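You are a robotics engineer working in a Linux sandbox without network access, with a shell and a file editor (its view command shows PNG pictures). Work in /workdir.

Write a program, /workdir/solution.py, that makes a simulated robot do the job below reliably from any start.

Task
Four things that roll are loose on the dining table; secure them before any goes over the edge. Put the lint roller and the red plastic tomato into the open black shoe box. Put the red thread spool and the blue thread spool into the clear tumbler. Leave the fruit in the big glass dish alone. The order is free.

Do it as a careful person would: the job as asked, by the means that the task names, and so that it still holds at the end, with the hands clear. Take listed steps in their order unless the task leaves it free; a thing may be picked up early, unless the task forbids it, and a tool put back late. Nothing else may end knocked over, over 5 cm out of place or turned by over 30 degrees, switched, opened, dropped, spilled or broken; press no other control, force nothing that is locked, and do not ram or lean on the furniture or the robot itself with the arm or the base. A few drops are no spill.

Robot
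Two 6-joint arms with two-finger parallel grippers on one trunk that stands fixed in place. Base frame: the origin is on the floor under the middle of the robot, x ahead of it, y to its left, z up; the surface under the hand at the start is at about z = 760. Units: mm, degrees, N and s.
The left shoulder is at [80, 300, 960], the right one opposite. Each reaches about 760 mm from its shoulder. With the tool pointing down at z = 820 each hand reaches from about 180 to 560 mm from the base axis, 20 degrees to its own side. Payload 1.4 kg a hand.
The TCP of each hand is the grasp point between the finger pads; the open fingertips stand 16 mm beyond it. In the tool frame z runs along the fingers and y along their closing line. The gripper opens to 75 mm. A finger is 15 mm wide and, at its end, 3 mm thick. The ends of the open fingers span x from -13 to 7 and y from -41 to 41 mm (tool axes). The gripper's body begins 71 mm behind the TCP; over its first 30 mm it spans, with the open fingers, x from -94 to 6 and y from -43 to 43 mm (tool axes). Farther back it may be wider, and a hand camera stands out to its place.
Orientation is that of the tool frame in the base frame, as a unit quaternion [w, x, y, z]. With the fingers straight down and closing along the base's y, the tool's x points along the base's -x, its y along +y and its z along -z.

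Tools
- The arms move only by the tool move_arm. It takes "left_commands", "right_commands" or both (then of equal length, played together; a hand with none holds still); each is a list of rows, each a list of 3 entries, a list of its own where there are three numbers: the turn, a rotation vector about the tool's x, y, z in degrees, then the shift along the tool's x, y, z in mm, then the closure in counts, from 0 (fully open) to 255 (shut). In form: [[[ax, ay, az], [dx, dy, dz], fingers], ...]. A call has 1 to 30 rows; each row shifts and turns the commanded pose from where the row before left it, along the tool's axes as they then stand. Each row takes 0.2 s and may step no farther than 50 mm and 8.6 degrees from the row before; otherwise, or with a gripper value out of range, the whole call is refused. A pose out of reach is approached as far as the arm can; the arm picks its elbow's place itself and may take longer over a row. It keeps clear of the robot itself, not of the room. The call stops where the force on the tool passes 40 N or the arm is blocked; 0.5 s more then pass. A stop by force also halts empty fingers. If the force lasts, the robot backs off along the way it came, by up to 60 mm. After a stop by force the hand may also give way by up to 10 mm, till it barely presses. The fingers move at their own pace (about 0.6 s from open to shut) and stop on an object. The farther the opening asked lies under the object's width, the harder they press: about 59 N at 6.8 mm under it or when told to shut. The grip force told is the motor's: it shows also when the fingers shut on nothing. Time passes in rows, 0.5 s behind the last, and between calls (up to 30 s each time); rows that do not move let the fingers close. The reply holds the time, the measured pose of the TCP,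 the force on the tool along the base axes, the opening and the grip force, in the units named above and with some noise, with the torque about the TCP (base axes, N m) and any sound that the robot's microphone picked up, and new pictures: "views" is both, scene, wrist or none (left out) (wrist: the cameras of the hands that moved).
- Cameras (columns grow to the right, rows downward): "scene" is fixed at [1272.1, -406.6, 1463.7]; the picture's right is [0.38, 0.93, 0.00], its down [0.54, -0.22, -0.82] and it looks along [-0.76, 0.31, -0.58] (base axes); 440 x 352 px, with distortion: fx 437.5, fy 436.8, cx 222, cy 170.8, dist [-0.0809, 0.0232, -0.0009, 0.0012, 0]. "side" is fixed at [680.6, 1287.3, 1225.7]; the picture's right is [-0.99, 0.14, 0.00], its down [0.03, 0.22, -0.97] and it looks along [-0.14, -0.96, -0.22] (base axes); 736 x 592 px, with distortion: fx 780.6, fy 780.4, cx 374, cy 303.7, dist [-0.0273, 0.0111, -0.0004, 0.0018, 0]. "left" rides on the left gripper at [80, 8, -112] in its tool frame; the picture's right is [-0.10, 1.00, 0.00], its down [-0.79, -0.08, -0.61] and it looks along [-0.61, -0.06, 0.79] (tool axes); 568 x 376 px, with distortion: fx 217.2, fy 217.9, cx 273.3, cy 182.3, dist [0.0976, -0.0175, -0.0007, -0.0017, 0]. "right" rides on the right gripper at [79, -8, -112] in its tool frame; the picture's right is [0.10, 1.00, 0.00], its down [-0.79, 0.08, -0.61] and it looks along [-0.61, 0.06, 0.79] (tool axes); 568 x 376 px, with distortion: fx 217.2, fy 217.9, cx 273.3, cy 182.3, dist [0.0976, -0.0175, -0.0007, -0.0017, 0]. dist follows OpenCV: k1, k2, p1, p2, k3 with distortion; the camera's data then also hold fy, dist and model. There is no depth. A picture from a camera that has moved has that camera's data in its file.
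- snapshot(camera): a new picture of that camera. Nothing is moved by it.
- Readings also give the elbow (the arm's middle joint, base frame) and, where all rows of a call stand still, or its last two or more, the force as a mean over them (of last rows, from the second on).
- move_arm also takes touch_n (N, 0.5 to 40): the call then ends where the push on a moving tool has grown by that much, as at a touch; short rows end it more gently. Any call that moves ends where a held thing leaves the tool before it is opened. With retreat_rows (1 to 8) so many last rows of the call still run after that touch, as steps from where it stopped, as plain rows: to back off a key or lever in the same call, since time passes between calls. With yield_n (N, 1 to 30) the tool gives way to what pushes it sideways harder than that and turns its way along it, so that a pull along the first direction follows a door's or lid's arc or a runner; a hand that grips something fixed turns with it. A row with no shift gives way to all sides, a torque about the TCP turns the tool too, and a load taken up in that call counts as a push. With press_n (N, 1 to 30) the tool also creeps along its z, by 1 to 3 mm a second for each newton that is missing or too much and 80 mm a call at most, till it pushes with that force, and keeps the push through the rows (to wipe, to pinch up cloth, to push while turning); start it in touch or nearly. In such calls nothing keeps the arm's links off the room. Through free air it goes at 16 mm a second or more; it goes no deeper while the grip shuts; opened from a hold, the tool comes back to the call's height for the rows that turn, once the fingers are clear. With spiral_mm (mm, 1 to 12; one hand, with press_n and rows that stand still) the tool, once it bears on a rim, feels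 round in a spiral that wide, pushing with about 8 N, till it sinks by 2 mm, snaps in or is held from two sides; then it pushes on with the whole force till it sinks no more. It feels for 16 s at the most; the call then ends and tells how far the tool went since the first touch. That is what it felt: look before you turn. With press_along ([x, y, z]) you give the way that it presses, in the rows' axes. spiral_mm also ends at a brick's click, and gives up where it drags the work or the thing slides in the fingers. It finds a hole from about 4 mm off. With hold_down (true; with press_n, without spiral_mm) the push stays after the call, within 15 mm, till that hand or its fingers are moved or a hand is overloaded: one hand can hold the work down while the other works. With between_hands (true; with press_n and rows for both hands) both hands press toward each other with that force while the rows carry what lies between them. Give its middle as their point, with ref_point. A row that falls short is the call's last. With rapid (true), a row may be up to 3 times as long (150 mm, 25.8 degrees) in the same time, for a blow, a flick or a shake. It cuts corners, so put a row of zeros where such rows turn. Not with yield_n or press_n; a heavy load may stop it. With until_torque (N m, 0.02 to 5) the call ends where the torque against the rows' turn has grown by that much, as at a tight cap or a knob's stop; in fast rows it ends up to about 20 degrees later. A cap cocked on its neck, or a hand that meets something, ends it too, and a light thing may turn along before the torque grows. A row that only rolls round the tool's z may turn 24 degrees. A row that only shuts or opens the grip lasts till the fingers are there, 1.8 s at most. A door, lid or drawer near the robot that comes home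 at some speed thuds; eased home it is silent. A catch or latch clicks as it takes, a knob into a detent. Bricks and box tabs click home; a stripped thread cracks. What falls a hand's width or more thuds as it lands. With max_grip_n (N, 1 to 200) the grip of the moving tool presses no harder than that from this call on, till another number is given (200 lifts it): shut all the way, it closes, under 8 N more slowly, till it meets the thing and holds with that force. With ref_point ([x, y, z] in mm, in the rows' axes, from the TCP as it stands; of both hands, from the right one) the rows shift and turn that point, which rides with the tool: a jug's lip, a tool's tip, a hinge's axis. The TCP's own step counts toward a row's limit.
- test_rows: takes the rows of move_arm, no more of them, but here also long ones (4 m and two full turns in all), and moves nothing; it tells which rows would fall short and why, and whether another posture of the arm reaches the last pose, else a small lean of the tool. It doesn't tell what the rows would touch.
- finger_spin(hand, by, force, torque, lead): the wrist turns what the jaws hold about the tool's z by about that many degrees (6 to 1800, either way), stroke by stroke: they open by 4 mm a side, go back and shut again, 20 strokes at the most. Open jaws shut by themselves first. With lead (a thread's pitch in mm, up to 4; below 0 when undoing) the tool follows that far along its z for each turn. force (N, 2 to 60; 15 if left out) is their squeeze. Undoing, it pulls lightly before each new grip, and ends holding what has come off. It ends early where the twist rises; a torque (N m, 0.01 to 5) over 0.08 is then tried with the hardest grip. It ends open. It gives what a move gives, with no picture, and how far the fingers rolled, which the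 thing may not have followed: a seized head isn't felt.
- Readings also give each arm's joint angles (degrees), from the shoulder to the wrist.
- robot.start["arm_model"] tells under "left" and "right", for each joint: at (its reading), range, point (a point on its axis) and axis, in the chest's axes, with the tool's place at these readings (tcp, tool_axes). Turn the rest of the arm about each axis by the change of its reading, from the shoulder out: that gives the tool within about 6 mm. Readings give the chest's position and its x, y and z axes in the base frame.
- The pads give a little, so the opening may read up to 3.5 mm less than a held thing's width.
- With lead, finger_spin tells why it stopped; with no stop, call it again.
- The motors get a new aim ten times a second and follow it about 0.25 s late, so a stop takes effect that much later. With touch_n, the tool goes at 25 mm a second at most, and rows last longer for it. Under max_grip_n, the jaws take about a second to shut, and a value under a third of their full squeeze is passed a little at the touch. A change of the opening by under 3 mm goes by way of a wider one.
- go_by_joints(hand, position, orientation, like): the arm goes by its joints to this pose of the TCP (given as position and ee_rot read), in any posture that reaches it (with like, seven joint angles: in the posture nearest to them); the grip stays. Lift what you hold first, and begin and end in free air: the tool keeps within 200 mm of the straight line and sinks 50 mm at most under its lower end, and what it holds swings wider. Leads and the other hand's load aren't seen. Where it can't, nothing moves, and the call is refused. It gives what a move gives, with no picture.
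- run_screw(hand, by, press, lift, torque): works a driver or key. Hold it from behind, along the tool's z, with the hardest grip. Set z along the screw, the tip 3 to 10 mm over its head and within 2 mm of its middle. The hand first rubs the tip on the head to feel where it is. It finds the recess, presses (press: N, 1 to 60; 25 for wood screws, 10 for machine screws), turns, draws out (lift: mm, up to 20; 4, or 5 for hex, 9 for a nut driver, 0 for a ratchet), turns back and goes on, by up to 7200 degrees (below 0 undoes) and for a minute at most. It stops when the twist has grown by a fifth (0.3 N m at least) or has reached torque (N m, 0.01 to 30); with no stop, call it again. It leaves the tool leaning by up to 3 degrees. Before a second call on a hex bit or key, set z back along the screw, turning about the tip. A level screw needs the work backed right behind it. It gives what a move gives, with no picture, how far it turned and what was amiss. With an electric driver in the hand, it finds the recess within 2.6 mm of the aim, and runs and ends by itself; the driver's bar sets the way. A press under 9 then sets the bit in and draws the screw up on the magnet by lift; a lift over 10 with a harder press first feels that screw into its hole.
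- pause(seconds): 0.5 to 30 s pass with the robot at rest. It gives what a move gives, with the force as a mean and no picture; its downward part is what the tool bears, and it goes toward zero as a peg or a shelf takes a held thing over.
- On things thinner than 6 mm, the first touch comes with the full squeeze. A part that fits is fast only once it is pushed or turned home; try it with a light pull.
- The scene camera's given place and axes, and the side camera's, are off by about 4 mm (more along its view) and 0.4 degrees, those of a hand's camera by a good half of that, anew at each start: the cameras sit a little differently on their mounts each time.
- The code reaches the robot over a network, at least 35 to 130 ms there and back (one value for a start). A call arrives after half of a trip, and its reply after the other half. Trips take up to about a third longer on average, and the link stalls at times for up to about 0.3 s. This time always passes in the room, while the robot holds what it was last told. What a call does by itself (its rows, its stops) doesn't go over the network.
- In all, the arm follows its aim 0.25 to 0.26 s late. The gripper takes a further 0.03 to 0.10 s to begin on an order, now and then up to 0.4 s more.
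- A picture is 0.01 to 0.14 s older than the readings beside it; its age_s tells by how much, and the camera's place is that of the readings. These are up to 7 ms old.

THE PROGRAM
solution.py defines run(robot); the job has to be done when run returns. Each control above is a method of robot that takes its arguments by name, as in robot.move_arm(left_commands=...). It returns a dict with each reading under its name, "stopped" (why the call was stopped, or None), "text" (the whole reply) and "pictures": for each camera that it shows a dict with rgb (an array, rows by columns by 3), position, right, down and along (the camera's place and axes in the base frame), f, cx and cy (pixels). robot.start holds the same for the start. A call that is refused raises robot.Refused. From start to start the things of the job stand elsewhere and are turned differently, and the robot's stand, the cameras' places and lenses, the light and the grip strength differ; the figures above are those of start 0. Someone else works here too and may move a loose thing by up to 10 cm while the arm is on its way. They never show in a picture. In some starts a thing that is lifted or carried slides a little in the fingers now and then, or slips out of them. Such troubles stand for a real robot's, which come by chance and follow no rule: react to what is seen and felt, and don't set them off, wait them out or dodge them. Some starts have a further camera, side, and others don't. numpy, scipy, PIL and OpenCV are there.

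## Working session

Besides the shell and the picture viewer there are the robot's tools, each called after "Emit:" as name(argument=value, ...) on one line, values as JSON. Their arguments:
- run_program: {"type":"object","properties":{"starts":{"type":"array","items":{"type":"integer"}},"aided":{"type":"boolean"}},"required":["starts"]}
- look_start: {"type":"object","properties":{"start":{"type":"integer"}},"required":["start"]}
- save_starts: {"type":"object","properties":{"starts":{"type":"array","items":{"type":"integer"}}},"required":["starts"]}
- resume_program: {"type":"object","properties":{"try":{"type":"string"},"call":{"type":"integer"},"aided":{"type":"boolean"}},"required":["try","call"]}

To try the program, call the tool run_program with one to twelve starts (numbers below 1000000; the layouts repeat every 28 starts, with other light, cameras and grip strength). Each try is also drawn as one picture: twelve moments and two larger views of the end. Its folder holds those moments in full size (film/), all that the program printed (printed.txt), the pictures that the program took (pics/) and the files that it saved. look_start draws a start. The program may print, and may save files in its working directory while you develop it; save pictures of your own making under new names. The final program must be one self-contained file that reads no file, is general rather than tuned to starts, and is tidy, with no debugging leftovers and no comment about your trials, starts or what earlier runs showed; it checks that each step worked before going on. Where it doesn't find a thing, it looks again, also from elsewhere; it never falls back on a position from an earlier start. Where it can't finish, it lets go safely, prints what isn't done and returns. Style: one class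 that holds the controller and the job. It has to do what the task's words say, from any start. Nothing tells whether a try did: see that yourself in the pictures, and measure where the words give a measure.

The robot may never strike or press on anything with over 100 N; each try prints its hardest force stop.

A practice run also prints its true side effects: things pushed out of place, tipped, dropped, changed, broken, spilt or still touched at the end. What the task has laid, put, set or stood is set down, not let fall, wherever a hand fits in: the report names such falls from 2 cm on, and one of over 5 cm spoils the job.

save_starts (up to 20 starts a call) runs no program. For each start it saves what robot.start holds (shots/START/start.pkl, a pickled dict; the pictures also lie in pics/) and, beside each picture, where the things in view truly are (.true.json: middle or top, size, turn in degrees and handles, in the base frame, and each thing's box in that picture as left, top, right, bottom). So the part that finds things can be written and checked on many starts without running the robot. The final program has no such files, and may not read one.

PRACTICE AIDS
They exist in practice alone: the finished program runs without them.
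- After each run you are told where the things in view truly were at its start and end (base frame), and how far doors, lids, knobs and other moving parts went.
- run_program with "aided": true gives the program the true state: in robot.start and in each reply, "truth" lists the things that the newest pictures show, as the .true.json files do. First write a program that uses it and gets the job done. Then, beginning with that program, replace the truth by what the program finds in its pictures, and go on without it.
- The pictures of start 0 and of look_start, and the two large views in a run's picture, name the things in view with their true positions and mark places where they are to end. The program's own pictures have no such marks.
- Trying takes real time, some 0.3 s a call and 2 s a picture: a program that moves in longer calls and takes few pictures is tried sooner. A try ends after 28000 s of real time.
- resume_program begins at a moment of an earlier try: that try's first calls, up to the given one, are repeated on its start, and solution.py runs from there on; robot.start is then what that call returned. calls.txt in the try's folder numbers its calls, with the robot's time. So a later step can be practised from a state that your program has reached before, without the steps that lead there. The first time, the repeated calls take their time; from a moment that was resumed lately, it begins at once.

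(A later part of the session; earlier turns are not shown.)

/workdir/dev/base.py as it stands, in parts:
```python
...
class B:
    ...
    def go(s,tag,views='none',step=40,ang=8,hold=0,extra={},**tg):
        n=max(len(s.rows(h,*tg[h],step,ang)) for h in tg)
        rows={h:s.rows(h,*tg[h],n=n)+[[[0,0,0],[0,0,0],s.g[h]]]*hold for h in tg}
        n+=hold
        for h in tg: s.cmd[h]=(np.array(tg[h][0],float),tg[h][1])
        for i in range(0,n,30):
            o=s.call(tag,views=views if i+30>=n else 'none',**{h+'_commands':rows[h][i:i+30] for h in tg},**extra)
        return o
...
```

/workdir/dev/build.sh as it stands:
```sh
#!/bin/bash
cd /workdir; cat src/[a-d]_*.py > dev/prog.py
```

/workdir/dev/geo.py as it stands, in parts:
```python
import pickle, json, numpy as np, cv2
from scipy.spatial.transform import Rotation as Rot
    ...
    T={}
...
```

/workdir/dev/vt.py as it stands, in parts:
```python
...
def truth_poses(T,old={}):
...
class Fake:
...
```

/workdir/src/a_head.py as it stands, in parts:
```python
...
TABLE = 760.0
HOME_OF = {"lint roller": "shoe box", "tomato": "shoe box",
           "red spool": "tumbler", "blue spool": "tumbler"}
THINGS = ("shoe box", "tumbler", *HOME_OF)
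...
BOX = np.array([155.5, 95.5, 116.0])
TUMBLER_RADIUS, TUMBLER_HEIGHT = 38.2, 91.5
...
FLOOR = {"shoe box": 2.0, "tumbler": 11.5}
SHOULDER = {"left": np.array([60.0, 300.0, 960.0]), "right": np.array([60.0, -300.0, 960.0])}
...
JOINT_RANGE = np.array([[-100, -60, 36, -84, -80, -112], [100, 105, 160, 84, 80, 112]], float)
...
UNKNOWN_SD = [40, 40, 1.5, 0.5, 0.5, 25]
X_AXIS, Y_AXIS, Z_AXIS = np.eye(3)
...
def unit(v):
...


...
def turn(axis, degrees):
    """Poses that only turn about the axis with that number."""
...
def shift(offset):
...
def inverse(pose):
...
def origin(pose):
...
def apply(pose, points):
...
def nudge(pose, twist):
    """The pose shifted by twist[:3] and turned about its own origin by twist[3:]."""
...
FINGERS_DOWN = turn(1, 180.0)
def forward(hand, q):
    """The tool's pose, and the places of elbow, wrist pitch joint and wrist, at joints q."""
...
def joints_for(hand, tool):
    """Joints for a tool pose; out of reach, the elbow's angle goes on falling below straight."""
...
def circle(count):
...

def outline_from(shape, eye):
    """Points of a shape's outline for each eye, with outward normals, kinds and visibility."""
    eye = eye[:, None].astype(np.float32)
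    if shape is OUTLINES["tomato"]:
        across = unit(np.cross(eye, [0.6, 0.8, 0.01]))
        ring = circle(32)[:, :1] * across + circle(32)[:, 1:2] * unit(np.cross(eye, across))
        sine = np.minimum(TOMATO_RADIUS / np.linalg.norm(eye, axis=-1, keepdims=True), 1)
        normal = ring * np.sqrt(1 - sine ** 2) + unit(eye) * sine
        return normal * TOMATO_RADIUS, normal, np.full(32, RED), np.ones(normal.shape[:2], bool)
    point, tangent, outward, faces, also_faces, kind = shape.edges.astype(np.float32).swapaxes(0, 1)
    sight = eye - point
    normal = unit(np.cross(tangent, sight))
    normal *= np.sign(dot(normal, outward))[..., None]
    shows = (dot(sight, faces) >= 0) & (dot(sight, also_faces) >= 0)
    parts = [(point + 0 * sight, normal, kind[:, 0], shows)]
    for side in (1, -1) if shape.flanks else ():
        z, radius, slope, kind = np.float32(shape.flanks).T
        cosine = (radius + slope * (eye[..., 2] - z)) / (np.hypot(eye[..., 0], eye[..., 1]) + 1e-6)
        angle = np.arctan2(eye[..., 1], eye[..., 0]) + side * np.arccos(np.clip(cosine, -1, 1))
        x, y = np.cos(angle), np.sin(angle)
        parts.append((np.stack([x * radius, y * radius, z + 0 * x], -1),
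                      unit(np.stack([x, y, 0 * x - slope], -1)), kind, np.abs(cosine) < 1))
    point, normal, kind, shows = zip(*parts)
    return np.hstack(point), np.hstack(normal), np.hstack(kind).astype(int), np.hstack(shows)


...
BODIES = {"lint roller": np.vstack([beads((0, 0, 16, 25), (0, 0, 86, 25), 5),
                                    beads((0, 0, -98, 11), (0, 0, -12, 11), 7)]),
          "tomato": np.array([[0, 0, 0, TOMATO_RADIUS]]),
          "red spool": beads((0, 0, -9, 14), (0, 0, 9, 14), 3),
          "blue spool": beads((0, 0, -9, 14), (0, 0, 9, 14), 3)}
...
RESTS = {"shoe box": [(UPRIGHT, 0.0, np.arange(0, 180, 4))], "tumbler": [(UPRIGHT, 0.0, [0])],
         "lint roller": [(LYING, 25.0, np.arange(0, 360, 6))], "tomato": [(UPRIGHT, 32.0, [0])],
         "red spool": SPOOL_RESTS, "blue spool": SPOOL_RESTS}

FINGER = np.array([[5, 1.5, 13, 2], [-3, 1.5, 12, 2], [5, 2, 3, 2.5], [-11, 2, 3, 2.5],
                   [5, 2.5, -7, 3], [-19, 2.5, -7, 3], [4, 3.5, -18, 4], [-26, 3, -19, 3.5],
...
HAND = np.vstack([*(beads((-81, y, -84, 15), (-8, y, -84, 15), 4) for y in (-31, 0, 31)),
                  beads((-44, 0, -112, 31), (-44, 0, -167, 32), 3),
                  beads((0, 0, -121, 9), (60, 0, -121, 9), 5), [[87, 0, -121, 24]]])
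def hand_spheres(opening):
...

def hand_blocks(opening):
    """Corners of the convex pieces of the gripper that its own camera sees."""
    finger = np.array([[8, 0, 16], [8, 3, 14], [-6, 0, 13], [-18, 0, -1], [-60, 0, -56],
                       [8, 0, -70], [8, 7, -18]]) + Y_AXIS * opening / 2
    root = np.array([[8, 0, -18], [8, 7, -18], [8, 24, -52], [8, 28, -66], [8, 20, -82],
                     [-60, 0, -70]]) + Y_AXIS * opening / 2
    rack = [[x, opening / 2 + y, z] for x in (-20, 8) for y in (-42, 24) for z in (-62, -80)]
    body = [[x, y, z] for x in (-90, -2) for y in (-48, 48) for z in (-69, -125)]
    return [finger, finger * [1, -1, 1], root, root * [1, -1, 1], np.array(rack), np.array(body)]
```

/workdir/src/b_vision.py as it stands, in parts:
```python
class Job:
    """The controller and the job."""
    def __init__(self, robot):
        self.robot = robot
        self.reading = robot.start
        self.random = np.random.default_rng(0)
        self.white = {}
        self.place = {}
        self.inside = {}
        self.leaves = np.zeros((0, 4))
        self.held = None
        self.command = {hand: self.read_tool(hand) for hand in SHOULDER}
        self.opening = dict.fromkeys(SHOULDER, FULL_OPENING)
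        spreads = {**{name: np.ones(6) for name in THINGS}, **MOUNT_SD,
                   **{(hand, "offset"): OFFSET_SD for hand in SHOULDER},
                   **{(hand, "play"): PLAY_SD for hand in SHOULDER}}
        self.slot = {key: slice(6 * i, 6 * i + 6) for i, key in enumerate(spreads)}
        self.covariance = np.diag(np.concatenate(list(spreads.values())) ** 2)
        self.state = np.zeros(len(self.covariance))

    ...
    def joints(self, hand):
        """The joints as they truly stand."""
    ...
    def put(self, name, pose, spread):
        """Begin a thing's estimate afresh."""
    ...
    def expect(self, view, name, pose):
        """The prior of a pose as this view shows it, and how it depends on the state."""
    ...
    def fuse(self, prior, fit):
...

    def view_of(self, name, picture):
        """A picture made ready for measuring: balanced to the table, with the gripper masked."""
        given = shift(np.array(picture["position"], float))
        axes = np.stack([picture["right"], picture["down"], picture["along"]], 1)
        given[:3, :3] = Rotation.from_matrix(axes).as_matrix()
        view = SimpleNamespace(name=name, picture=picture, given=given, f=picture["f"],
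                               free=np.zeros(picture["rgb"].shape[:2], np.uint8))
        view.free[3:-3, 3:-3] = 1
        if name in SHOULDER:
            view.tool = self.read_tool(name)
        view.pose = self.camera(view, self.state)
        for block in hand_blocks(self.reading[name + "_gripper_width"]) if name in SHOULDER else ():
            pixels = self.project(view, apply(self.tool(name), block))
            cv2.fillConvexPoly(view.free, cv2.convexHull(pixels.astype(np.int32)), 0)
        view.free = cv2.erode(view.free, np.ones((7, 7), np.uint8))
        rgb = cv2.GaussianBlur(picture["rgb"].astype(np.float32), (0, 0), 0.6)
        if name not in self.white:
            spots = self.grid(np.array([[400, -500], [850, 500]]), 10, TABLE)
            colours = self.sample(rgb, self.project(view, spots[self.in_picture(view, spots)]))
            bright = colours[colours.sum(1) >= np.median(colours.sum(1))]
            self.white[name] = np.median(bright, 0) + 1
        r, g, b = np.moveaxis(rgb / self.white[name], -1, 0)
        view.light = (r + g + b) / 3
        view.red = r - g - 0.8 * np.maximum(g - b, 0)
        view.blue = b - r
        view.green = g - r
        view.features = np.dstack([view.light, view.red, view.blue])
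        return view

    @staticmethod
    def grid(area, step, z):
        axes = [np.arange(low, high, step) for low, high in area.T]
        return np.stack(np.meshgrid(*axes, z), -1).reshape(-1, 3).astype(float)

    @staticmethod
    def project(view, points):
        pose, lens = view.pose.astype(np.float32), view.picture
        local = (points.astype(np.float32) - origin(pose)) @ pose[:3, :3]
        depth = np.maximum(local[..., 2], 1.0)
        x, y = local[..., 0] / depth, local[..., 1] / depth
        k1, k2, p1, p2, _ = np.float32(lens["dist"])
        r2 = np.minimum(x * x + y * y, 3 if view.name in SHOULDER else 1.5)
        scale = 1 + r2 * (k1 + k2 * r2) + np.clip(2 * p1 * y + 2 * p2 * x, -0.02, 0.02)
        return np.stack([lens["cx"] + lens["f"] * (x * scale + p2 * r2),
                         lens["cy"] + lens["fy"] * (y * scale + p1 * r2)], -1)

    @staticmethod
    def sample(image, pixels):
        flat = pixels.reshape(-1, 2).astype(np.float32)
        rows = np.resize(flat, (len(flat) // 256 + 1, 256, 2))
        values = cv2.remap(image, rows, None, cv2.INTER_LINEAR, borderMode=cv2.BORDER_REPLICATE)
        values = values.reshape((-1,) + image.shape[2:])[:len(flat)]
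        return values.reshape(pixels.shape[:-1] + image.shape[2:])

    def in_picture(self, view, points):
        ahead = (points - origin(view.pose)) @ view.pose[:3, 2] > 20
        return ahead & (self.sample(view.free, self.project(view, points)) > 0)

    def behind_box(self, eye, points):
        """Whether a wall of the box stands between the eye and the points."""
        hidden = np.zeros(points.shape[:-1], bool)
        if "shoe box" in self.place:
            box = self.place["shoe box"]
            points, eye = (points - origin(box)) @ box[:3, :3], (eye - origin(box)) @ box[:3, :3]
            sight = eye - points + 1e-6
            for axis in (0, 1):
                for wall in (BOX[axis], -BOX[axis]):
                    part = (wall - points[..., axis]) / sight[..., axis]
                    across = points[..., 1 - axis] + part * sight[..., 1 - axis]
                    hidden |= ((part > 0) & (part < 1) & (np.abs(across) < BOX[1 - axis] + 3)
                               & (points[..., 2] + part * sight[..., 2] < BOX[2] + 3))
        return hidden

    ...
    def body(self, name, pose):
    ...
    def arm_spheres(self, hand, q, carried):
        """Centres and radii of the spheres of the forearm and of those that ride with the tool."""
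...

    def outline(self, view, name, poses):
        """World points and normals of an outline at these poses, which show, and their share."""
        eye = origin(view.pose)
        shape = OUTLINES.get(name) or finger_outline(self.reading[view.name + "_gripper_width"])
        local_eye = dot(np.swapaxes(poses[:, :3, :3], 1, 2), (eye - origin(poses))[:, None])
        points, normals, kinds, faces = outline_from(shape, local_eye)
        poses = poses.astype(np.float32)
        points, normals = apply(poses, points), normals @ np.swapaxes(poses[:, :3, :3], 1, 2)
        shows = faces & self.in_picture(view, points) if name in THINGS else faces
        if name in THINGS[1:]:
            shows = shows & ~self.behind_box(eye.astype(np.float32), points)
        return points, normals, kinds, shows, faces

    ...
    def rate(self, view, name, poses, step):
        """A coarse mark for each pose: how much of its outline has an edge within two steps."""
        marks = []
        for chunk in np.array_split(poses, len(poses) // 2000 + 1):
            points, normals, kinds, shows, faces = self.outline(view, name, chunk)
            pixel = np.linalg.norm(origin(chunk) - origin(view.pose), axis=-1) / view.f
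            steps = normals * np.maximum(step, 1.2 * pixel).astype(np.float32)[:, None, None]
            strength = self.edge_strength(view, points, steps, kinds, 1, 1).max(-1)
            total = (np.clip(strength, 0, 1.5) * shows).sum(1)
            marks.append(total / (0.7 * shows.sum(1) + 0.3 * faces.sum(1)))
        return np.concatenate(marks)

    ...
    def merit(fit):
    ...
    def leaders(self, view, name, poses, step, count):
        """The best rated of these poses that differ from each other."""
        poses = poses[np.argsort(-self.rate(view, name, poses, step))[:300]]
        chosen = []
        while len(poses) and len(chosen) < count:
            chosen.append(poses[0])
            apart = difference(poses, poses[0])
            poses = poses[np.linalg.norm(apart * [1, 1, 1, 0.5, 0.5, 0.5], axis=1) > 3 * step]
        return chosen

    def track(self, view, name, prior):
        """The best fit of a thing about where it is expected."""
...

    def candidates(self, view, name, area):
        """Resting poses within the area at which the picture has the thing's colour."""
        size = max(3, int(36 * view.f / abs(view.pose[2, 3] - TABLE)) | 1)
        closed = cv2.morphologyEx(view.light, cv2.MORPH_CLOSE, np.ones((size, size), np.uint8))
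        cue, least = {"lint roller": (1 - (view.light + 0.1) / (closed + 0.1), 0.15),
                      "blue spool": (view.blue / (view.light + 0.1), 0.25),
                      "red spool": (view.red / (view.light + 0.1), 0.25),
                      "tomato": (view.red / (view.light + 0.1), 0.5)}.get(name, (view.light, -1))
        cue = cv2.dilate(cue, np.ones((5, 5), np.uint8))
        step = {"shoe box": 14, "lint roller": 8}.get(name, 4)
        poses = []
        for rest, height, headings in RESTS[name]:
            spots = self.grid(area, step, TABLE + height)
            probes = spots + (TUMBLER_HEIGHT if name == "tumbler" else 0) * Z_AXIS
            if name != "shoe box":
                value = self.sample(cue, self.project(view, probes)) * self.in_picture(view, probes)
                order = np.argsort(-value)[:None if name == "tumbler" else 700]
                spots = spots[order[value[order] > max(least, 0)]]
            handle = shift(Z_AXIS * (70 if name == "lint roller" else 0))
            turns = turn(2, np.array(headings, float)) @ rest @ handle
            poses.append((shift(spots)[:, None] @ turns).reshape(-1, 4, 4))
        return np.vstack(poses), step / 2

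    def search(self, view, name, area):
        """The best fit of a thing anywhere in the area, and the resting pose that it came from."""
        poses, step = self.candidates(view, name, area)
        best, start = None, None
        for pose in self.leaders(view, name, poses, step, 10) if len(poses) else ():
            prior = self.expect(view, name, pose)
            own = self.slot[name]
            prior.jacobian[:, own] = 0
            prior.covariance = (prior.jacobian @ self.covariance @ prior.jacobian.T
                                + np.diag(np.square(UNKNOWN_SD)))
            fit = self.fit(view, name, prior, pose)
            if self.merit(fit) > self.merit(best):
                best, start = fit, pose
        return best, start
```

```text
11 scene | shoe  0.70,1.0,  3 | tumbl 0.84,1.0,  9 | lint  X0.69,0.4,705 | tomat 0.77,1.0,  7 | red s 0.78,1.0,  6 | blue  0.78,1.0, 16
12 scene | shoe  0.65,1.0,  9 | tumbl 0.97,1.0,  6 | lint  X0.50,0.8, 45 | tomat X0.95,1.0, 31 | red s 0.70,1.0, 10 | blue  0.50,1.0, 11
13 scene | shoe  0.77,1.0,  8 | tumbl 0.56,1.0, 11 | lint  0.90,0.6, 10 | tomat X0.89,1.0, 31 | red s 0.75,1.0, 15 | blue  0.52,1.0,  7
14 scene | shoe  0.71,1.0,  3 | tumbl 0.96,1.0,  6 | lint  X0.52,0.8,393 | tomat 0.91,1.0,  3 | red s 0.75,1.0,  8 | blue  0.84,1.0, 12
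15 scene | shoe  0.89,1.0,  4 | tumbl X0.49,1.0, 21 | lint  X0.62,0.7,224 | tomat 0.92,1.0, 13 | red s X0.62,1.0,459 | blue  X0.62,1.0, 20
16 scene | shoe  0.90,1.0, 13 | tumbl 0.60,1.0,  9 | lint  X0.55,1.0, 41 | tomat 0.84,1.0, 11 | red s 0.79,1.0, 16 | blue  0.43,1.0, 14
17 scene | shoe  0.66,1.0,  2 | tumbl 0.49,1.0,  9 | lint  0.51,1.0, 12 | tomat 0.95,1.0,  5 | red s 0.84,1.0,  3 | blue  0.86,1.0,  6
18 scene | shoe  X0.79,1.0, 21 | tumbl 0.79,1.0, 16 | lint  X0.76,0.4,147 | tomat X0.76,1.0, 35 | red s X0.75,0.8, 33 | blue  X0.75,1.0, 37
19 scene | shoe  0.75,1.0,  5 | tumbl 0.96,1.0,  8 | lint  0.65,0.6,  2 | tomat 0.87,1.0,  7 | red s X0.65,1.0,452 | blue  0.73,1.0, 15
20 scene | shoe  0.82,1.0,  1 | tumbl 0.92,1.0,  9 | lint  X0.70,0.6,252 | tomat X0.91,1.0, 24 | red s 0.89,1.0, 10 | blue  X0.77,1.0, 20
21 scene | shoe  0.83,1.0,  9 | tumbl 0.97,1.0,  7 | lint  X0.65,0.5,296 | tomat 0.78,0.7, 12 | red s 0.76,1.0, 14 | blue  0.64,1.0, 10
22 scene | shoe  0.79,0.9,  4 | tumbl 0.79,1.0,  5 | lint  X0.56,1.0,676 | tomat 0.81,1.0,  6 | red s 0.86,1.0, 12 | blue  0.81,1.0, 19
23 scene | shoe  0.74,1.0, 18 | tumbl 0.85,1.0, 11 | lint  0.83,0.9, 18 | tomat 0.77,1.0, 15 | red s X0.80,1.0, 26 | blue  X0.75,1.0, 29
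24 scene | shoe  0.82,1.0,  0 | tumbl 0.81,1.0,  6 | lint  X0.65,0.7,346 | tomat 0.79,1.0, 16 | red s 0.88,1.0,  5 | blue  0.67,1.0,  5
25 scene | shoe  0.83,1.0,  7 | tumbl 0.92,1.0,  8 | lint  X0.52,0.9, 67 | tomat X0.95,1.0, 21 | red s 0.78,1.0,  8 | blue  0.66,1.0,  4
26 scene | shoe  0.90,1.0, 16 | tumbl 0.90,1.0, 16 | lint  0.76,1.0, 20 | tomat X0.90,1.0, 20 | red s X0.58,1.0,520 | blue  X0.76,1.0, 35
27 scene | shoe  0.70,1.0,  3 | tumbl 0.96,1.0,  7 | lint  X0.53,0.5,322 | tomat 0.84,1.0, 15 | red s 0.81,1.0,  4 | blue  0.49,1.0,  4
28 scene | shoe  0.87,1.0, 15 | tumbl 0.67,1.0, 15 | lint  X0.54,0.9,487 | tomat 0.77,1.0, 13 | red s X0.87,1.0, 21 | blue  X0.71,1.0, 41
29 scene | shoe  0.87,1.0,  5 | tumbl 0.95,1.0,  8 | lint  0.78,1.0,  7 | tomat 0.87,1.0, 16 | red s 0.87,1.0,  7 | blue  0.73,1.0,  8
30 scene | shoe  0.87,1.0,  4 | tumbl 0.70,1.0, 10 | lint  X0.70,0.6,103 | tomat 0.89,1.0,  9 | red s 0.60,1.0,  7 | blue  0.77,1.0,  6
31 scene | shoe  0.78,1.0,  4 | tumbl 0.46,1.0,  6 | lint  0.80,1.0, 11 | tomat 0.80,1.0, 20 | red s 0.87,1.0, 18 | blue  0.53,1.0, 10
32 scene | shoe  0.94,1.0,  7 | tumbl 0.73,1.0,  3 | lint  0.74,0.7, 10 | tomat 0.84,1.0,  5 | red s X0.81,1.0, 22 | blue  X0.69,1.0, 31
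33 scene | shoe  0.76,1.0,  4 | tumbl 0.96,1.0,  2 | lint  X0.53,1.0, 27 | tomat 0.97,0.8,  4 | red s X0.59,0.8,368 | blue  0.89,1.0,  0
34 scene | shoe  0.77,1.0,  5 | tumbl 0.92,1.0,  4 | lint  X0.46,0.2,302 | tomat 0.90,1.0,  6 | red s X0.63,1.0,409 | blue  0.78,1.0,  8
35 scene | shoe  0.76,1.0, 13 | tumbl X0.48,1.0, 31 | lint  X0.75,0.3,298 | tomat X0.92,1.0, 29 | red s X0.58,1.0,506 | blue  X0.71,1.0, 28
36 scene | shoe  0.78,1.0,  5 | tumbl 0.86,1.0, 10 | lint  X0.78,0.3,533 | tomat 0.86,1.0, 12 | red s X0.61,1.0,347 | blue  0.81,1.0,  7
37 scene | shoe  0.75,1.0,  0 | tumbl 0.97,1.0,  4 | lint  X0.61,0.8,275 | tomat 0.91,1.0,  6 | red s 0.84,1.0,  6 | blue  0.77,1.0, 13
38 scene | shoe  0.91,1.0,  6 | tumbl 0.79,1.0,  4 | lint  X0.55,1.0,107 | tomat X0.85,1.0, 25 | red s X0.57,1.0,572 | blue  0.71,1.0,  2
39 scene | shoe  0.64,1.0,  4 | tumbl 0.93,1.0,  3 | lint  X0.64,0.6,532 | tomat 0.85,1.0,  4 | red s 0.72,1.0,  7 | blue  0.87,1.0,  6
{'shoe box': 431.6516025066376, 'tumbler': 27.92441701889038, 'lint roller': 72.06323647499084, 'tomato': 2.700122356414795, 'red spool': 13.734737396240234, 'blue spool': 6.727062225341797}
```

```bash
cd /workdir; python3 - <<'E'
import re
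p='src/b_vision.py'; s=open(p).read()
s=s.replace('''        hidden = np.zeros(points.shape[:-1], bool)
''','''        hidden = np.zeros((points - eye).shape[:-1], bool)
''')
old=s[s.index('    def candidates(self'):s.index('    def search(self')]
new='''    @staticmethod
    def colour_cue(view, name):
        """A picture that is high where the thing may be, and the least value worth trying."""
        size = max(3, int(36 * view.f / abs(view.pose[2, 3] - TABLE)) | 1)
        level, near = view.light + 0.1, np.ones((5, 5), np.uint8)
        if name == "shoe box":
            return cv2.blur(-view.blue / level, (3 * size, 3 * size)), 0.05
        if name == "tumbler":
            return level, 0.0
        if name == "lint roller":
            around = cv2.morphologyEx(level, cv2.MORPH_CLOSE, np.ones((size, size), np.uint8))
            return cv2.dilate(1 - level / around, near), 0.15
        colour = view.blue if name == "blue spool" else view.red
        return cv2.dilate(colour / level, near), 0.5 if name == "tomato" else 0.2

    def candidates(self, view, name, area):
        """Resting poses within the area at which the picture has the thing's colour."""
        cue, least = self.colour_cue(view, name)
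        step, count, telling_point = SEARCH[name]
        poses = []
        for rest, height, headings in RESTS[name]:
            spots = self.grid(area, step, TABLE + height)
            probes = spots + apply(rest, np.array([telling_point])) * Z_AXIS
            value = self.sample(cue, self.project(view, probes)) * self.in_picture(view, probes)
            order = np.argsort(-value)[:count]
            turns = turn(2, np.array(headings, float)) @ rest @ shift(-np.array(telling_point))
            poses.append((shift(probes[order[value[order] > least]])[:, None] @ turns))
        return np.vstack([group.reshape(-1, 4, 4) for group in poses]), step / 2

'''
s=s.replace(old,new)
s=s.replace('''    def outline(self, view, name, poses):''','''    def outline(self, view, name, poses, stride=1):''')
s=s.replace('outline_from(shape, local_eye)','outline_from(shape, local_eye, stride)')
s=s.replace('''        marks = []
        for chunk in np.array_split(poses, len(poses) // 2000 + 1):
            points, normals, kinds, shows, faces = self.outline(view, name, chunk)''','''        marks, stride = [], 3 if len(poses) > 2000 else 1
        for chunk in np.array_split(poses, len(poses) // 1000 + 1):
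            points, normals, kinds, shows, faces = self.outline(view, name, chunk, stride)''')
s=s.replace('''        poses = poses[np.argsort(-self.rate(view, name, poses, step))[:300]]
''','''        for keep in (1500, 300) if len(poses) > 2000 else (300,):
            poses = poses[np.argsort(-self.rate(view, name, poses, step))[:keep]]
''')
s=s.replace('''        self.command = {hand''','''        self.seen_by = {name: set() for name in THINGS}
        self.command = {hand''')
s=s.replace('''        self.opening = dict''','''        self.closure = dict.fromkeys(SHOULDER, 0)
        self.opening = dict''')
s+='''    def observe(self, view, name, area=None):
        """Measure a thing in a view; with an area, also look for it there. Gives the fit."""
        fit = None
        if name in self.place:
            prior = self.expect(view, name, self.place[name])
            fit = self.track(view, name, prior)
        if area is not None and self.merit(fit) < SURE[name]:
            found, start = self.search(view, name, area)
            if self.merit(found) > max(FOUND[name], self.merit(fit) + 0.08):
                fit = self.fit(view, name, prior, found.pose) if name in self.place else None
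                if not fit or fit.surprise > 16 or fit.quality < found.quality - 0.1:
                    self.put(name, start, UNKNOWN_SD)
                    self.seen_by[name] = set()
                    prior = self.expect(view, name, start)
                    fit = self.fit(view, name, prior, found.pose)
        if self.merit(fit) < FAIR[name] or fit.surprise > 25:
            return None
        self.fuse(prior, fit)
        self.seen_by[name].add(view.name)
        view.pose = self.camera(view, self.state)
        return fit

    def observe_fingers(self, view):
        """Calibrate a hand's camera against the fingers that it sees."""
        prior = self.expect(view, "fingers", self.tool(view.name))
        fit = self.track(view, "fingers", prior)
        if self.merit(fit) > 0.5:
            self.fuse(prior, fit)
            view.pose = self.camera(view, self.state)

    def observe_held(self, view):
        """Measure how the held thing sits in the fingers."""
        held, tool = self.held, self.tool(self.held.hand)
        axes = np.kron(np.eye(2), tool[:3, :3])
        for spread in ([4, 1, 4, 2, 6, 2], [12, 1.5, 12, 3, 20, 3]):
            prior = SimpleNamespace(pose=tool @ held.pose,
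                                    covariance=axes @ np.diag(np.square(spread)) @ axes.T)
            fit = self.track(view, held.name, prior)
            if self.merit(fit) > FAIR[held.name]:
                held.pose = inverse(tool) @ fit.pose
                return

    def observe_leaves(self, view):
        """Model the tomato's leaves as small spheres, from the green around it."""
        centre = origin(self.place["tomato"])
        spots = np.vstack([circle(24) * radius for radius in (44, 58, 72)]) + centre + 12 * Z_AXIS
        green = cv2.blur(np.float32(view.green > 0.06 * view.light + 0.01), (5, 5))
        green *= view.blue < view.green + 0.05
        leaf = (self.sample(green, self.project(view, spots)) > 0.4) & self.in_picture(view, spots)
        spots = apply(inverse(self.place["tomato"]), spots[leaf])
        self.leaves = np.column_stack([spots, np.full(len(spots), 6.0)])

'''
open(p,'w').write(s)
p='src/a_head.py'; s=open(p).read()
s=s.replace('def outline_from(shape, eye):','def outline_from(shape, eye, stride):')
s=s.replace('''    point, tangent, outward, faces, also_faces, kind = shape.edges.astype(np.float32).swapaxes(0, 1)
''','''    edges = shape.edges[::stride].astype(np.float32)
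    point, tangent, outward, faces, also_faces, kind = edges.swapaxes(0, 1)
''')
s=s.replace('np.float32(shape.flanks).T','np.float32(shape.flanks[::stride]).T')
s=s.replace('''FINGER = np''','''# For the search: its step, how many spots it tries, and the point that shows the thing's colour.
SEARCH = {"shoe box": (14, 400, (0, 0, BOX[2])), "tumbler": (4, 50000, (0, 0, TUMBLER_HEIGHT)),
          "lint roller": (8, 500, (0, 0, -70)), "tomato": (4, 1500, (0, 0, 0)),
          "red spool": (4, 500, (0, 0, 0)), "blue spool": (4, 500, (0, 0, 0))}
# The merit that a fit needs to confirm a thing, to find it anew, and to make a search needless.
FAIR = dict.fromkeys(THINGS, 0.42)
FOUND = dict.fromkeys(THINGS, 0.6)
SURE = dict.fromkeys(THINGS, 0.72)

# For the grip: the readings that mean a hold, and the openings on the way in and for letting go.
SPOOL_GRIP = SimpleNamespace(least=21, most=33, before=56, after=36)
GRIPS = {"lint roller": SimpleNamespace(least=43, most=54, before=75, after=66),
         "tomato": SimpleNamespace(least=56, most=73.5, before=75, after=75),
         "red spool": SPOOL_GRIP, "blue spool": SPOOL_GRIP}
PAD_CENTRE = np.array([-3.0, 0.0, 3.0])

FINGER = np''')
s=s.replace('''def hand_blocks(''','''def crowding(gap):
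    """The cost of passing an obstacle at this distance."""
    return 3 * (np.maximum(24 - gap, 0) / 24) ** 2 + 2 * np.maximum(7 - gap, 0)


def strain(q):
    """The cost of joints near or beyond their limits."""
    room = np.minimum(q - JOINT_RANGE[0], JOINT_RANGE[1] - q)
    return (0.4 * (np.maximum(8 - room, 0) / 8) ** 2 + 3 * np.maximum(-room, 0)).sum(-1)


def between(stops, counts):
    """Points on the straight pieces between stops (last axis but one), so many to each piece."""
    weights = [np.eye(len(counts) + 1)[:1]]
    for i, count in enumerate(counts):
        weights.append(np.linspace(*np.eye(len(counts) + 1)[i:i + 2], count + 1)[1:])
    return np.vstack(weights) @ stops


def hand_blocks(''')
s+='''class Hitch(Exception):
    """A step did not work out."""


'''
open(p,'w').write(s)
E
cat > src/c_plan.py <<'E'
    # Planning

    def evolve(self, cost, seeds, spread, rounds, keep=24, last=3):
        """Improve the best seeds by random steps; gives the survivors and their costs, best first.

        cost(candidates, limits) may skip its dear part for candidates that are over their limit.
        """
        costs = cost(seeds, None)
        for i in range(rounds + 1):
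            order = np.argsort(costs)[:max(last, int(keep * 0.88 ** i))]
            seeds, costs = seeds[order], costs[order]
            if i < rounds:
                shape = (len(seeds), max(8, 200 // len(seeds)), seeds.shape[1])
                size = 0.88 ** i * self.random.choice([0.3, 1.0], shape[:2] + (1,))
                steps = self.random.normal(size=shape) * (self.random.random(shape) < 0.5)
                kids = seeds[:, None] + steps * spread * size
                marks = cost(kids.reshape(-1, shape[2]), np.repeat(costs, shape[1]))
                marks = marks.reshape(shape[:2])
                rows, best = np.arange(len(seeds)), marks.argmin(1)
                better = marks[rows, best] < costs
                seeds[better], costs[better] = kids[rows, best][better], marks[rows, best][better]
        return seeds, costs

    @staticmethod
    def promising(costs, limits):
        """The candidates worth a full rating; the costs of the others are put out of the race."""
        chosen = costs <= (np.sort(costs)[:500][-1] if limits is None else limits)
        costs[~chosen] = np.inf
        return chosen

    def obstacles(self, hand, skip=None):
        """Spheres of the loose things and of the other arm."""
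        other = "left" if hand == "right" else "right"
        centres, _ = self.arm_spheres(other, self.joints(other), HAND[[5, -7, -1]])
        spheres = [np.column_stack([centres, np.full(len(centres), 85.0)])]
        return np.vstack(spheres + [self.body(name, self.place[name]) for name in HOME_OF
                                    if name in self.place and name != skip])

    @staticmethod
    def gap_to_spheres(centres, spheres):
        low, high = centres.reshape(-1, 3).min(0), centres.reshape(-1, 3).max(0)
        away = np.linalg.norm(spheres[:, :3] - np.clip(spheres[:, :3], low, high), axis=1)
        gap = np.full(centres.shape[:-1], 100, np.float32)
        x, y, z = np.moveaxis(centres, -1, 0).astype(np.float32, order="C")
        for a, b, c, radius in spheres[away < spheres[:, 3] + 70].astype(np.float32):
            gap = np.minimum(gap, np.sqrt((x - a) ** 2 + (y - b) ** 2 + (z - c) ** 2) - radius)
        return gap

    def gaps(self, centres, radii, obstacles, solid):
        """Each sphere's distance from the obstacles and containers, these hollow or solid."""
        gap = self.gap_to_spheres(centres, obstacles)
        for name in FLOOR:
            if name in self.place:
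                x, y, z = np.moveaxis(apply(inverse(self.place[name]), centres), -1, 0)
                if name == "tumbler":
                    side, above = np.hypot(x, y) - TUMBLER_RADIUS, z - TUMBLER_HEIGHT - 0.5
                else:
                    x, y, above = np.abs(x) - BOX[0] + 1, np.abs(y) - BOX[1] + 1, z - BOX[2]
                    side = np.where((x > 0) & (y > 0), np.hypot(x, y), np.maximum(x, y))
                side = (side if solid else np.abs(side)) - 1.5
                corner = (side > 0) & (above > 0)
                gap = np.minimum(gap, np.where(corner, np.hypot(side, above),
                                               np.maximum(side, above)))
        return gap - radii

    def arm_gap(self, hand, q, carried, obstacles, solid):
        """The least clearance of the arm at joints q; the table may come a little nearer."""
        centres, radii = self.arm_spheres(hand, q, carried)
        above_table = centres[..., 2] - radii - TABLE
        above_table = np.maximum(above_table, 2 * above_table)
        return np.minimum(self.gaps(centres, radii, obstacles, solid), above_table).min(-1)

    def load(self, name, in_tool):
        """Spheres of a held thing in the tool's frame, for one grip or for many."""
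        spheres = self.body(name, np.eye(4))
        centres = apply(in_tool, spheres[:, :3])
        return np.concatenate([centres, 0 * centres[..., :1] + spheres[:, 3:]], -1)

    def load_gap(self, hand, q, load, obstacles, solid):
        centres = apply(forward(hand, q)[0], load[..., :3])
        return self.gaps(centres, load[..., 3], obstacles, solid).min(-1)

    def route(self, hand, goal):
        """Joints to pass on a clear way to the goal, with whatever the hand holds."""
        start = self.joints(hand)
        carried, obstacles = hand_spheres(self.opening[hand]), self.obstacles(hand)
        if self.held and self.held.hand == hand:
            carried = np.vstack([carried, self.load(self.held.name, self.held.pose)])
        ends = forward(hand, np.stack([start, goal]))[0]
        count = int(np.clip(np.ptp(apply(ends, carried[:, :3]), axis=0).max() / 40, 4, 14))

        def stops(vias):
            return np.stack([start + 0 * vias[:, :6], vias[:, :6], vias[:, 6:],
                             goal + 0 * vias[:, :6]], 1)

        def cost(vias, limits):
            q = between(stops(vias), [count] * 3)
            marks = apply(forward(hand, q)[0], carried[[0, -1], :3])
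            length = np.linalg.norm(np.diff(marks, axis=1), axis=-1).mean(-1)
            costs = 0.004 * length.sum(1) + strain(q).mean(1) + 0.002 * np.abs(
                np.diff(q, axis=1)).sum((1, 2))
            if self.held:
                back = np.maximum(origin(ends)[:, 0].min() - marks[:, :, 0, 0], 0)
                costs += 0.02 * back.mean(1) + 0.004 * (marks[:, :, 0, 2].mean(1) - TABLE)
            live = self.promising(costs, limits)
            if live.any():
                gap = self.arm_gap(hand, q[live], carried, obstacles, True)
                costs[live] += (crowding(gap - 8)[:, 1:] * (length[live] + 5) / 40).sum(1)
            return costs

        direct = np.concatenate([(2 * start + goal) / 3, (start + 2 * goal) / 3])
        way = between(stops(direct[None]), [count] * 3)[0]
        gap = self.arm_gap(hand, way, carried, obstacles, True)
        if gap.min() < min(30, gap[0] - 1, gap[-1] - 1):
            spread = np.tile([6.0, 10, 12, 12, 8, 15], 2)
            lifts = [np.append(joints_for(hand, shift(up * Z_AXIS) @ ends[0]),
                               joints_for(hand, shift(up * Z_AXIS) @ ends[1]))
                     for up in (20, 50, 100, 150)]
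            seeds = np.vstack([direct, lifts, direct + spread * self.random.normal(size=(150, 12))])
            vias, _ = self.evolve(cost, seeds, spread, 12, keep=10, last=2)
            way = between(stops(vias[:1]), [count] * 3)[0]
            if self.arm_gap(hand, way, carried, obstacles, True).min() < min(4, gap[0] - 3):
                raise Hitch("no clear way")
        return way

    def stroke(self, hand, contact, blend, depth, rise):
        """Joints at a contact, at the given depth short of it, and risen clear from there.

        The first piece keeps to the plane of the pads, blend degrees off the fingers' line;
        rise holds how far the second piece goes up, comes back and pitches outward.
        """
        angle = np.radians(blend)
        near = contact @ shift(-depth * np.stack([np.sin(angle), 0 * angle, np.cos(angle)], -1))
        out = unit((origin(contact) - SHOULDER[hand]) * [1, 1, 0])
        clear = nudge(near, np.hstack([rise[:, :1] * Z_AXIS - rise[:, 1:2] * out,
                                       rise[:, 2:] * np.cross(out, Z_AXIS)]))
        return joints_for(hand, np.stack([contact, near, clear], 1))

    def is_lying(self, name):
        return name != "tomato" and abs(self.place[name][2, 2]) < 0.7

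    def grasp_poses(self, name, grasps):
        """Tool poses for grasps given as heading, pitch, lean and offset along the thing."""
        heading, pitch, lean, offset = grasps[:, :4].T
        pose = self.place[name]
        if self.is_lying(name):
            own = np.degrees(np.arctan2(pose[1, 2], pose[0, 2]))
            heading = own + 180 * np.round((heading - own) / 180)
        spot = origin(pose) + {"lint roller": (32 + 3 * offset[:, None]) * pose[:3, 2],
                               "tomato": (2 + 0.3 * offset[:, None]) * Z_AXIS}.get(
            name, (2 if self.is_lying(name) else 8 + 0.5 * offset[:, None]) * Z_AXIS)
        return (shift(spot) @ turn(2, heading) @ turn(0, lean) @ turn(1, -pitch) @ FINGERS_DOWN
                @ shift(-PAD_CENTRE))

    def grasp_stroke(self, hand, name, grasps):
        rise = np.column_stack([np.full(len(grasps), 50), grasps[:, 5:7]])
        return self.stroke(hand, self.grasp_poses(name, grasps), grasps[:, 4], 45, rise)

    def grasp_cost(self, hand, name, grasps, limits):
        stroke = self.grasp_stroke(hand, name, grasps)
        tools = forward(hand, stroke)[0]
        free_lean = 28 if name == "tomato" or self.is_lying(name) else 5
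        seen = apply(inverse(tools[:, 1:] @ self.mount[hand]), origin(self.place[name])[None])
        off_view = np.abs(seen[..., 0, :2] / seen[..., 0, 2:] + [0, 0.3]) - [0.4, 0.22]
        costs = (strain(stroke).max(1) + 10 * np.maximum(off_view, 0).sum((1, 2))
                 + ((grasps[:, 1:7] / [60, free_lean, 6, 40, 100, 25]) ** 2).sum(1))
        live = self.promising(costs, limits)
        if live.any():
            q, fingers = between(stroke[live], [3, 2]), hand_spheres(GRIPS[name].before)
            obstacles, own = self.obstacles(hand, name), self.body(name, self.place[name])
            load = self.load(name, inverse(tools[live, :1]) @ self.place[name])
            gap = self.arm_gap(hand, q, fingers, obstacles, False)
            gap[:, -1] = self.arm_gap(hand, q[:, -1], fingers, obstacles, True) - 8
            palm = self.gap_to_spheres(apply(tools[live, 0], HAND[:, :3]), own) - HAND[:, 3]
            lifted = self.load_gap(hand, q[:, 1:4], load, obstacles, False)
            costs[live] += (crowding(gap.min(1)) + 0.5 * crowding(palm.min(1) + 4)
                            + 0.3 * crowding(lifted.min(1) + 6))
            if name == "tomato":
                pads = apply(forward(hand, q[:, :4])[0], fingers[:2 * len(FINGER), :3])
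                leaf = self.gap_to_spheres(pads, own[1:]).min((1, 2))
                costs[live] += 3 * np.clip(1 - leaf / 16, 0, 1.5)
        return costs

    def release_poses(self, name, in_tool, releases):
        """Tool poses for releases given as heading, pitch, lean, x, y and the gap underneath."""
        home = HOME_OF[name]
        tool = (turn(2, releases[:, 0]) @ turn(0, releases[:, 2]) @ turn(1, -releases[:, 1])
                @ FINGERS_DOWN)
        thing = tool @ in_tool
        spheres = BODIES[name]
        under = ((thing[:, None, 2, :3] * spheres[:, :3]).sum(-1) - spheres[:, 3]).min(1)
        spot = np.column_stack([releases[:, 3:5], FLOOR[home] - under + 3 + np.abs(releases[:, 5])])
        return shift(apply(self.place[home], spot) - origin(thing)) @ tool

    def release_stroke(self, hand, name, in_tool, releases):
        depth, up = (15, 55) if HOME_OF[name] == "tumbler" else (45, 105)
        rise = np.column_stack([up + releases[:, 9], releases[:, 7:9]])
        contact = self.release_poses(name, in_tool, releases)
        return self.stroke(hand, contact, releases[:, 6], depth, rise)

    def release_cost(self, hand, name, in_tool, rested, releases, limits):
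        """The cost of releases, for a thing held at in_tool that rested with this axis upward."""
        stroke = self.release_stroke(hand, name, in_tool, releases)
        thing = forward(hand, stroke[:, 0])[0] @ in_tool
        home = HOME_OF[name]
        local = inverse(self.place[home]) @ thing
        tipped = np.degrees(np.arccos(np.clip(thing[:, 2, :3] @ rested, -1, 1)))
        costs = strain(stroke).max(1) + ((releases[:, 7:10] / [150, 30, 60]) ** 2).sum(1)
        if home == "tumbler":
            outside = np.hypot(local[:, 0, 3], local[:, 1, 3]) - 16
            costs += (0.03 * local[:, 2, 3] + 0.3 * np.maximum(local[:, 2, 3] - TUMBLER_HEIGHT, 0)
                      + np.maximum(outside, 0) + (tipped / 25) ** 2
                      + (np.linalg.norm(local[:, :2, 3] - self.free_side(), axis=1) / 14) ** 2)
        else:
            fall = local[:, 2, 3] - FLOOR[home] - RESTS[name][0][1]
            outside = np.abs(local[:, :2, 3]) - BOX[:2] + 30
            costs += 0.08 * fall + 0.3 * np.maximum(fall - 14, 0) + np.maximum(outside, 0).sum(1)
            if name == "tomato":
                costs += (tipped / 35) ** 2
            else:
                costs += (local[:, 2, 2] / 0.15) ** 2 + (releases[:, 2] / 70) ** 2
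                if "tomato" not in self.inside:
                    costs += self.room_cost(hand, local)
        live = self.promising(costs, limits)
        if live.any():
            q, fingers = between(stroke[live], [3, 5]), hand_spheres(GRIPS[name].after)
            obstacles = self.obstacles(hand, name)
            load = self.load(name, in_tool if in_tool.ndim == 2 else in_tool[live, None])
            gap = self.arm_gap(hand, q, fingers, obstacles, False)
            carried = self.load_gap(hand, q, load, obstacles, False)
            top = np.minimum(self.arm_gap(hand, q[:, -1], fingers, obstacles, True),
                             self.load_gap(hand, q[:, -1:], load, obstacles, True)[:, 0])
            away = apply(inverse(thing[live, None]) @ forward(hand, q[:, 4:])[0], fingers[:, :3])
            leaving = self.gap_to_spheres(away, BODIES[name]) - fingers[:, 3]
            costs[live] += (crowding(gap.min(1)) + crowding(carried.min(1)) + crowding(top - 5)
                            + (0 if home == "tumbler" else crowding(leaving.min((1, 2)) + 10)))
        return costs

    def free_side(self):
        """Where in the tumbler, from its middle, the next spool should go."""
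        toward_robot = unit((SHOULDER["right"] - origin(self.place["tumbler"]))[:2])
        for name, home in self.inside.items():
            if home == "tumbler":
                offset = (origin(self.place[name]) - origin(self.place["tumbler"]))[:2]
                return -14 * unit(offset + toward_robot)
        return 14 * toward_robot

    def room_cost(self, hand, local):
        """The cost of laying the roller where the tomato would best be set down."""
        box = self.place["shoe box"]
        spots = self.grid(np.array([[-110, -50], [111, 51]]), 20, 33.0)
        reach = np.linalg.norm(apply(box, spots)[:, :2] - SHOULDER["left"][:2], axis=1)
        centres = apply(local, BODIES["lint roller"][::2, :3])
        apart = np.linalg.norm(spots[:, None] - centres[:, None], axis=-1)
        room = (apart - BODIES["lint roller"][::2, 3]).min(-1)
        return (0.05 * np.maximum(60 - room, 0) + 0.02 * np.maximum(reach - 580, 0)).min(1)

    def release_seeds(self, name, count):
        reach = (14, 14, 70) if HOME_OF[name] == "tumbler" else (125, 65, 20)
        return self.random.uniform([-180, -50, -50, -reach[0], -reach[1], 0, -30, 0, 0, -10],
                                   [180, 70, 50, *reach, 60, 60, 20, 20], (count, 10))

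    def plan(self, hand, name, grasp=None):
        """The best grasp with a release that suits it; with a grasp given, stay near that."""
        def grasp_cost(grasps, limits):
            return self.grasp_cost(hand, name, grasps, limits)

        def cost(both, limits):
            grasps, releases = both[:, :7], both[:, 7:]
            in_tool = inverse(self.grasp_poses(name, grasps)) @ self.place[name]
            floor = None if limits is None else limits - 0.5 * costs[0]
            total = self.release_cost(hand, name, in_tool, self.place[name][2, :3], releases, floor)
            live = np.isfinite(total)
            if live.any():
                total[live] += grasp_cost(grasps[live],
                                          None if limits is None else (limits - total)[live])
            return total

        seeds = self.random.uniform([-180, -45, -25, -5, -20, 0, 0], [180, 60, 25, 5, 30, 60, 15],
                                    (3000, 7))
        if name != "tomato" and not self.is_lying(name):
            seeds[:, 2] = 0
        grasps, costs = self.evolve(grasp_cost, seeds, GRASP_STEP, 5, keep=60, last=40)
        if costs[0] > 60:
            return SimpleNamespace(hand=hand, cost=2 * costs[0])
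        grasps = grasps[costs < costs[0] + 6]
        seeds = np.hstack([grasps[self.random.integers(len(grasps), size=8000)],
                           self.release_seeds(name, 8000)])
        seeds[::2, 8] = seeds[::2, 1]
        best, total = self.evolve(cost, seeds, np.append(GRASP_STEP, RELEASE_STEP), 26, keep=40)
        return SimpleNamespace(hand=hand, cost=total[0], grasp=best[0, :7], release=best[0, 7:])

    def viewpoint(self, hand, target, distance, tried=()):
        """Joints from which the hand's camera sees a point well, and their cost."""
        start, fingers = self.joints(hand), hand_spheres(self.opening[hand])
        obstacles, around = self.obstacles(hand), target + 25 * circle(6)

        def cost(q, limits):
            tool = forward(hand, q)[0]
            camera = tool @ self.mount[hand]
            x, y, z = apply(inverse(camera), target[None])[:, 0].T
            sight = origin(camera) - target
            z = np.maximum(z, 20)
            costs = (strain(q) + (x / z / 0.6) ** 2 + ((y / z + 0.45) / 0.15) ** 2
                     + ((np.linalg.norm(sight, axis=1) - distance) / 90) ** 2
                     + ((unit(sight)[:, 2] - 0.85) / 0.2) ** 2
                     + 6 * self.behind_box(origin(camera)[:, None], around).mean(1)
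                     + 0.1 * np.maximum(TABLE + BOX[2] + 45 - tool[:, 2, 3], 0)
                     + (((q - start) / [60, 80, 80, 100, 60, 120]) ** 2).sum(1))
            for eye in tried:
                costs += 4 * np.exp(-np.sum((origin(camera) - eye) ** 2, 1) / 90 ** 2)
            live = self.promising(costs, limits)
            if live.any():
                costs[live] += crowding(self.arm_gap(hand, q[live], fingers, obstacles, True) - 20)
            return costs

        seeds = self.random.uniform([-60, -10, 40, -20, -30, -100], [60, 60, 120, 84, 30, 100],
                                    (3000, 6))
        q, costs = self.evolve(cost, np.vstack([start, seeds]), np.array([8, 8, 10, 12, 10, 25]),
                               14, keep=12)
        return q[0], costs[0]

E
python3 - <<'E'
p='/workdir/src/a_head.py'; s=open(p).read()
s=s.replace('''PAD_CENTRE = np.array([-3.0, 0.0, 3.0])
''','''PAD_CENTRE = np.array([-3.0, 0.0, 3.0])
GRASP_STEP = np.array([20.0, 10, 8, 3, 12, 20, 6])
RELEASE_STEP = np.array([20.0, 10, 10, 18, 14, 10, 20, 20, 6, 15])
''')
open(p,'w').write(s)
p='/workdir/src/b_vision.py'; s=open(p).read()
s=s.replace('''        self.closure = dict''','''        self.mount = {hand: inverse(self.command[hand]) @ self.given_pose(robot.start["pictures"][hand])
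                      for hand in SHOULDER}
        self.closure = dict''')
s=s.replace('''    def view_of(self, name, picture):
        """A picture made ready for measuring: balanced to the table, with the gripper masked."""
        given = shift(np.array(picture["position"], float))
        axes = np.stack([picture["right"], picture["down"], picture["along"]], 1)
        given[:3, :3] = Rotation.from_matrix(axes).as_matrix()
        view = SimpleNamespace(name=name, picture=picture, given=given, f=picture["f"],
                               free''','''    @staticmethod
    def given_pose(picture):
        pose = shift(np.array(picture["position"], float))
        axes = np.stack([picture["right"], picture["down"], picture["along"]], 1)
        pose[:3, :3] = Rotation.from_matrix(axes).as_matrix()
        return pose

    def view_of(self, name, picture):
        """A picture made ready for measuring: balanced to the table, with the gripper masked."""
        view = SimpleNamespace(name=name, picture=picture, given=self.given_pose(picture),
                               f=picture["f"], free''')
open(p,'w').write(s)
E
dev/build.sh; cat > dev/p1.py <<'E'
from vt import *
def leaves(yaw):
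    L=[]
    for az,rs in((-100,(44,58,72)),(-145,(44,58)),(150,(44,58))):
        for r in rs:
            for da in (-10,10): L.append([r*np.cos(np.radians(az+da)),r*np.sin(np.radians(az+da)),12,6])
    return np.array(L)
def park(job,d):
    job.reading=dict(d)
    for h,sg in(('left',1),('right',-1)):
        T=forward(h,np.array([sg*25,5,100,70,0,0.]))[0]; q=Rotation.from_matrix(T[:3,:3]).as_quat()
        job.reading[h+'_position']=origin(T); job.reading[h+'_ee_rot']=[q[3],*q[:3]]
if __name__=='__main__':
  for s in eval(sys.argv[1]):
    d,T=load(s); tp=truth_poses(T); job=Job(Fake(d)); job.place=dict(tp); job.leaves=leaves(0); park(job,d)
    for n in sys.argv[2].split(',') if len(sys.argv)>2 else HOME_OF:
        t=time.time(); P=[job.plan(h,n) for h in (SHOULDER if n=='lint roller' else ['left'] if n=='tomato' else ['right'])]; p=min(P,key=lambda p:p.cost); h=p.hand
        if not hasattr(p,'grasp'): print(s,n,'NONE',p.cost); continue
        gs=job.grasp_stroke(h,n,p.grasp[None])[0]; it=inverse(forward(h,gs[0])[0])@job.place[n]
        rs=job.release_stroke(h,n,it,p.release[None])[0]; ob=job.obstacles(h,n)
        g1=job.arm_gap(h,between(gs,[6,6]),hand_spheres(GRIPS[n].before),ob,False).min(); g2=job.arm_gap(h,between(rs,[6,12]),hand_spheres(GRIPS[n].after),ob,False).min()
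        g3=job.load_gap(h,between(rs,[6,12]),job.load(n,it),ob,False).min()
        th=forward(h,rs[0])[0]@it
        print(s,n[:4],h[0],np.round([q.cost for q in P],1),'g',p.grasp[1:4].round(0),'r',p.release[1:5].round(0),f'gaps {g1:.0f} {g2:.0f} {g3:.0f} fall {th[2,3]-760-FLOOR[HOME_OF[n]]-RESTS[n][0][1]:.0f} elbow {gs[:,2].min():.0f} {rs[:,2].min():.0f} roll {gs[0,5]:.0f} {rs[0,5]:.0f} t{time.time()-t:.0f}')
        job.place[n]=th; job.inside[n]=HOME_OF[n]
E
cd dev; OMP_NUM_THREADS=1 python3 p1.py "[0,2,3,10]"
```

```text
0 lint l [12.8 40.7] g [-18.   8.  -9.] r [-18. -54. -49.  -0.] gaps 11 8 13 fall 26 elbow 56 43 roll 58 -112 t3
0 toma l [5.3] g [  3. -10.   1.] r [32.  2. 77.  2.] gaps 31 17 19 fall 14 elbow 65 43 roll 7 6 t1
0 red  r [5.5] g [25. -0.  0.] r [42.  2. -3.  1.] gaps 30 10 16 fall 59 elbow 104 42 roll 14 7 t1
0 blue r [23.7] g [7. 1. 0.] r [ 19.  36.   3. -16.] gaps 33 7 8 fall 102 elbow 87 41 roll -68 95 t1
2 lint r [34.3 16.5] g [ 7. -5. -3.] r [ 30.  43. -15.   5.] gaps 17 6 15 fall 31 elbow 48 39 roll -94 67 t3
2 toma l [15.4] g [12.  3.  1.] r [ 53. -11.  68.   2.] gaps 38 8 11 fall 24 elbow 51 40 roll -21 -20 t1
2 red  r [4.1] g [ 9. -0.  0.] r [ 8. -1. -3. -2.] gaps 30 11 19 fall 49 elbow 90 47 roll -6 -13 t1
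2 blue r [17.9] g [16. -1. -3.] r [35.  2. 16.  5.] gaps 27 21 7 fall 93 elbow 46 94 roll -58 -5 t1
3 lint l [35.6 51. ] g [ 6. -1. -4.] r [ 52. -43. -51.  -8.] gaps 23 6 5 fall 59 elbow 52 48 roll 39 -57 t3
3 toma l [39.9] g [ 8. -8.  1.] r [  38.   28. -106.   49.] gaps 32 -6 8 fall 20 elbow 76 43 roll 75 30 t1
3 red  r [5.5] g [51.  0.  1.] r [55.  1. -3. -0.] gaps 31 10 20 fall 59 elbow 84 45 roll 36 3 t1
3 blue r [27.6] g [20. -1.  1.] r [ 40. -46.  12.  16.] gaps 30 8 7 fall 96 elbow 63 51 roll -95 -57 t1
10 lint r [70.3 32. ] g [10.  5. -1.] r [ 52.  37. -67.  17.] gaps 16 7 9 fall 42 elbow 48 36 roll 101 37 t3
10 toma l [66.7] g [22.  1.  1.] r [  -8.   47. -124.    8.] gaps 38 -5 -6 fall 15 elbow 62 50 roll 49 95 t1
10 red  r [4.3] g [21. -0.  0.] r [21. -0. -3.  1.] gaps 26 12 20 fall 53 elbow 91 44 roll 7 21 t1
10 blue r [18.8] g [27.  0.  1.] r [34. -8. 15. -4.] gaps 30 14 7 fall 99 elbow 69 44 roll -21 -65 t1
```

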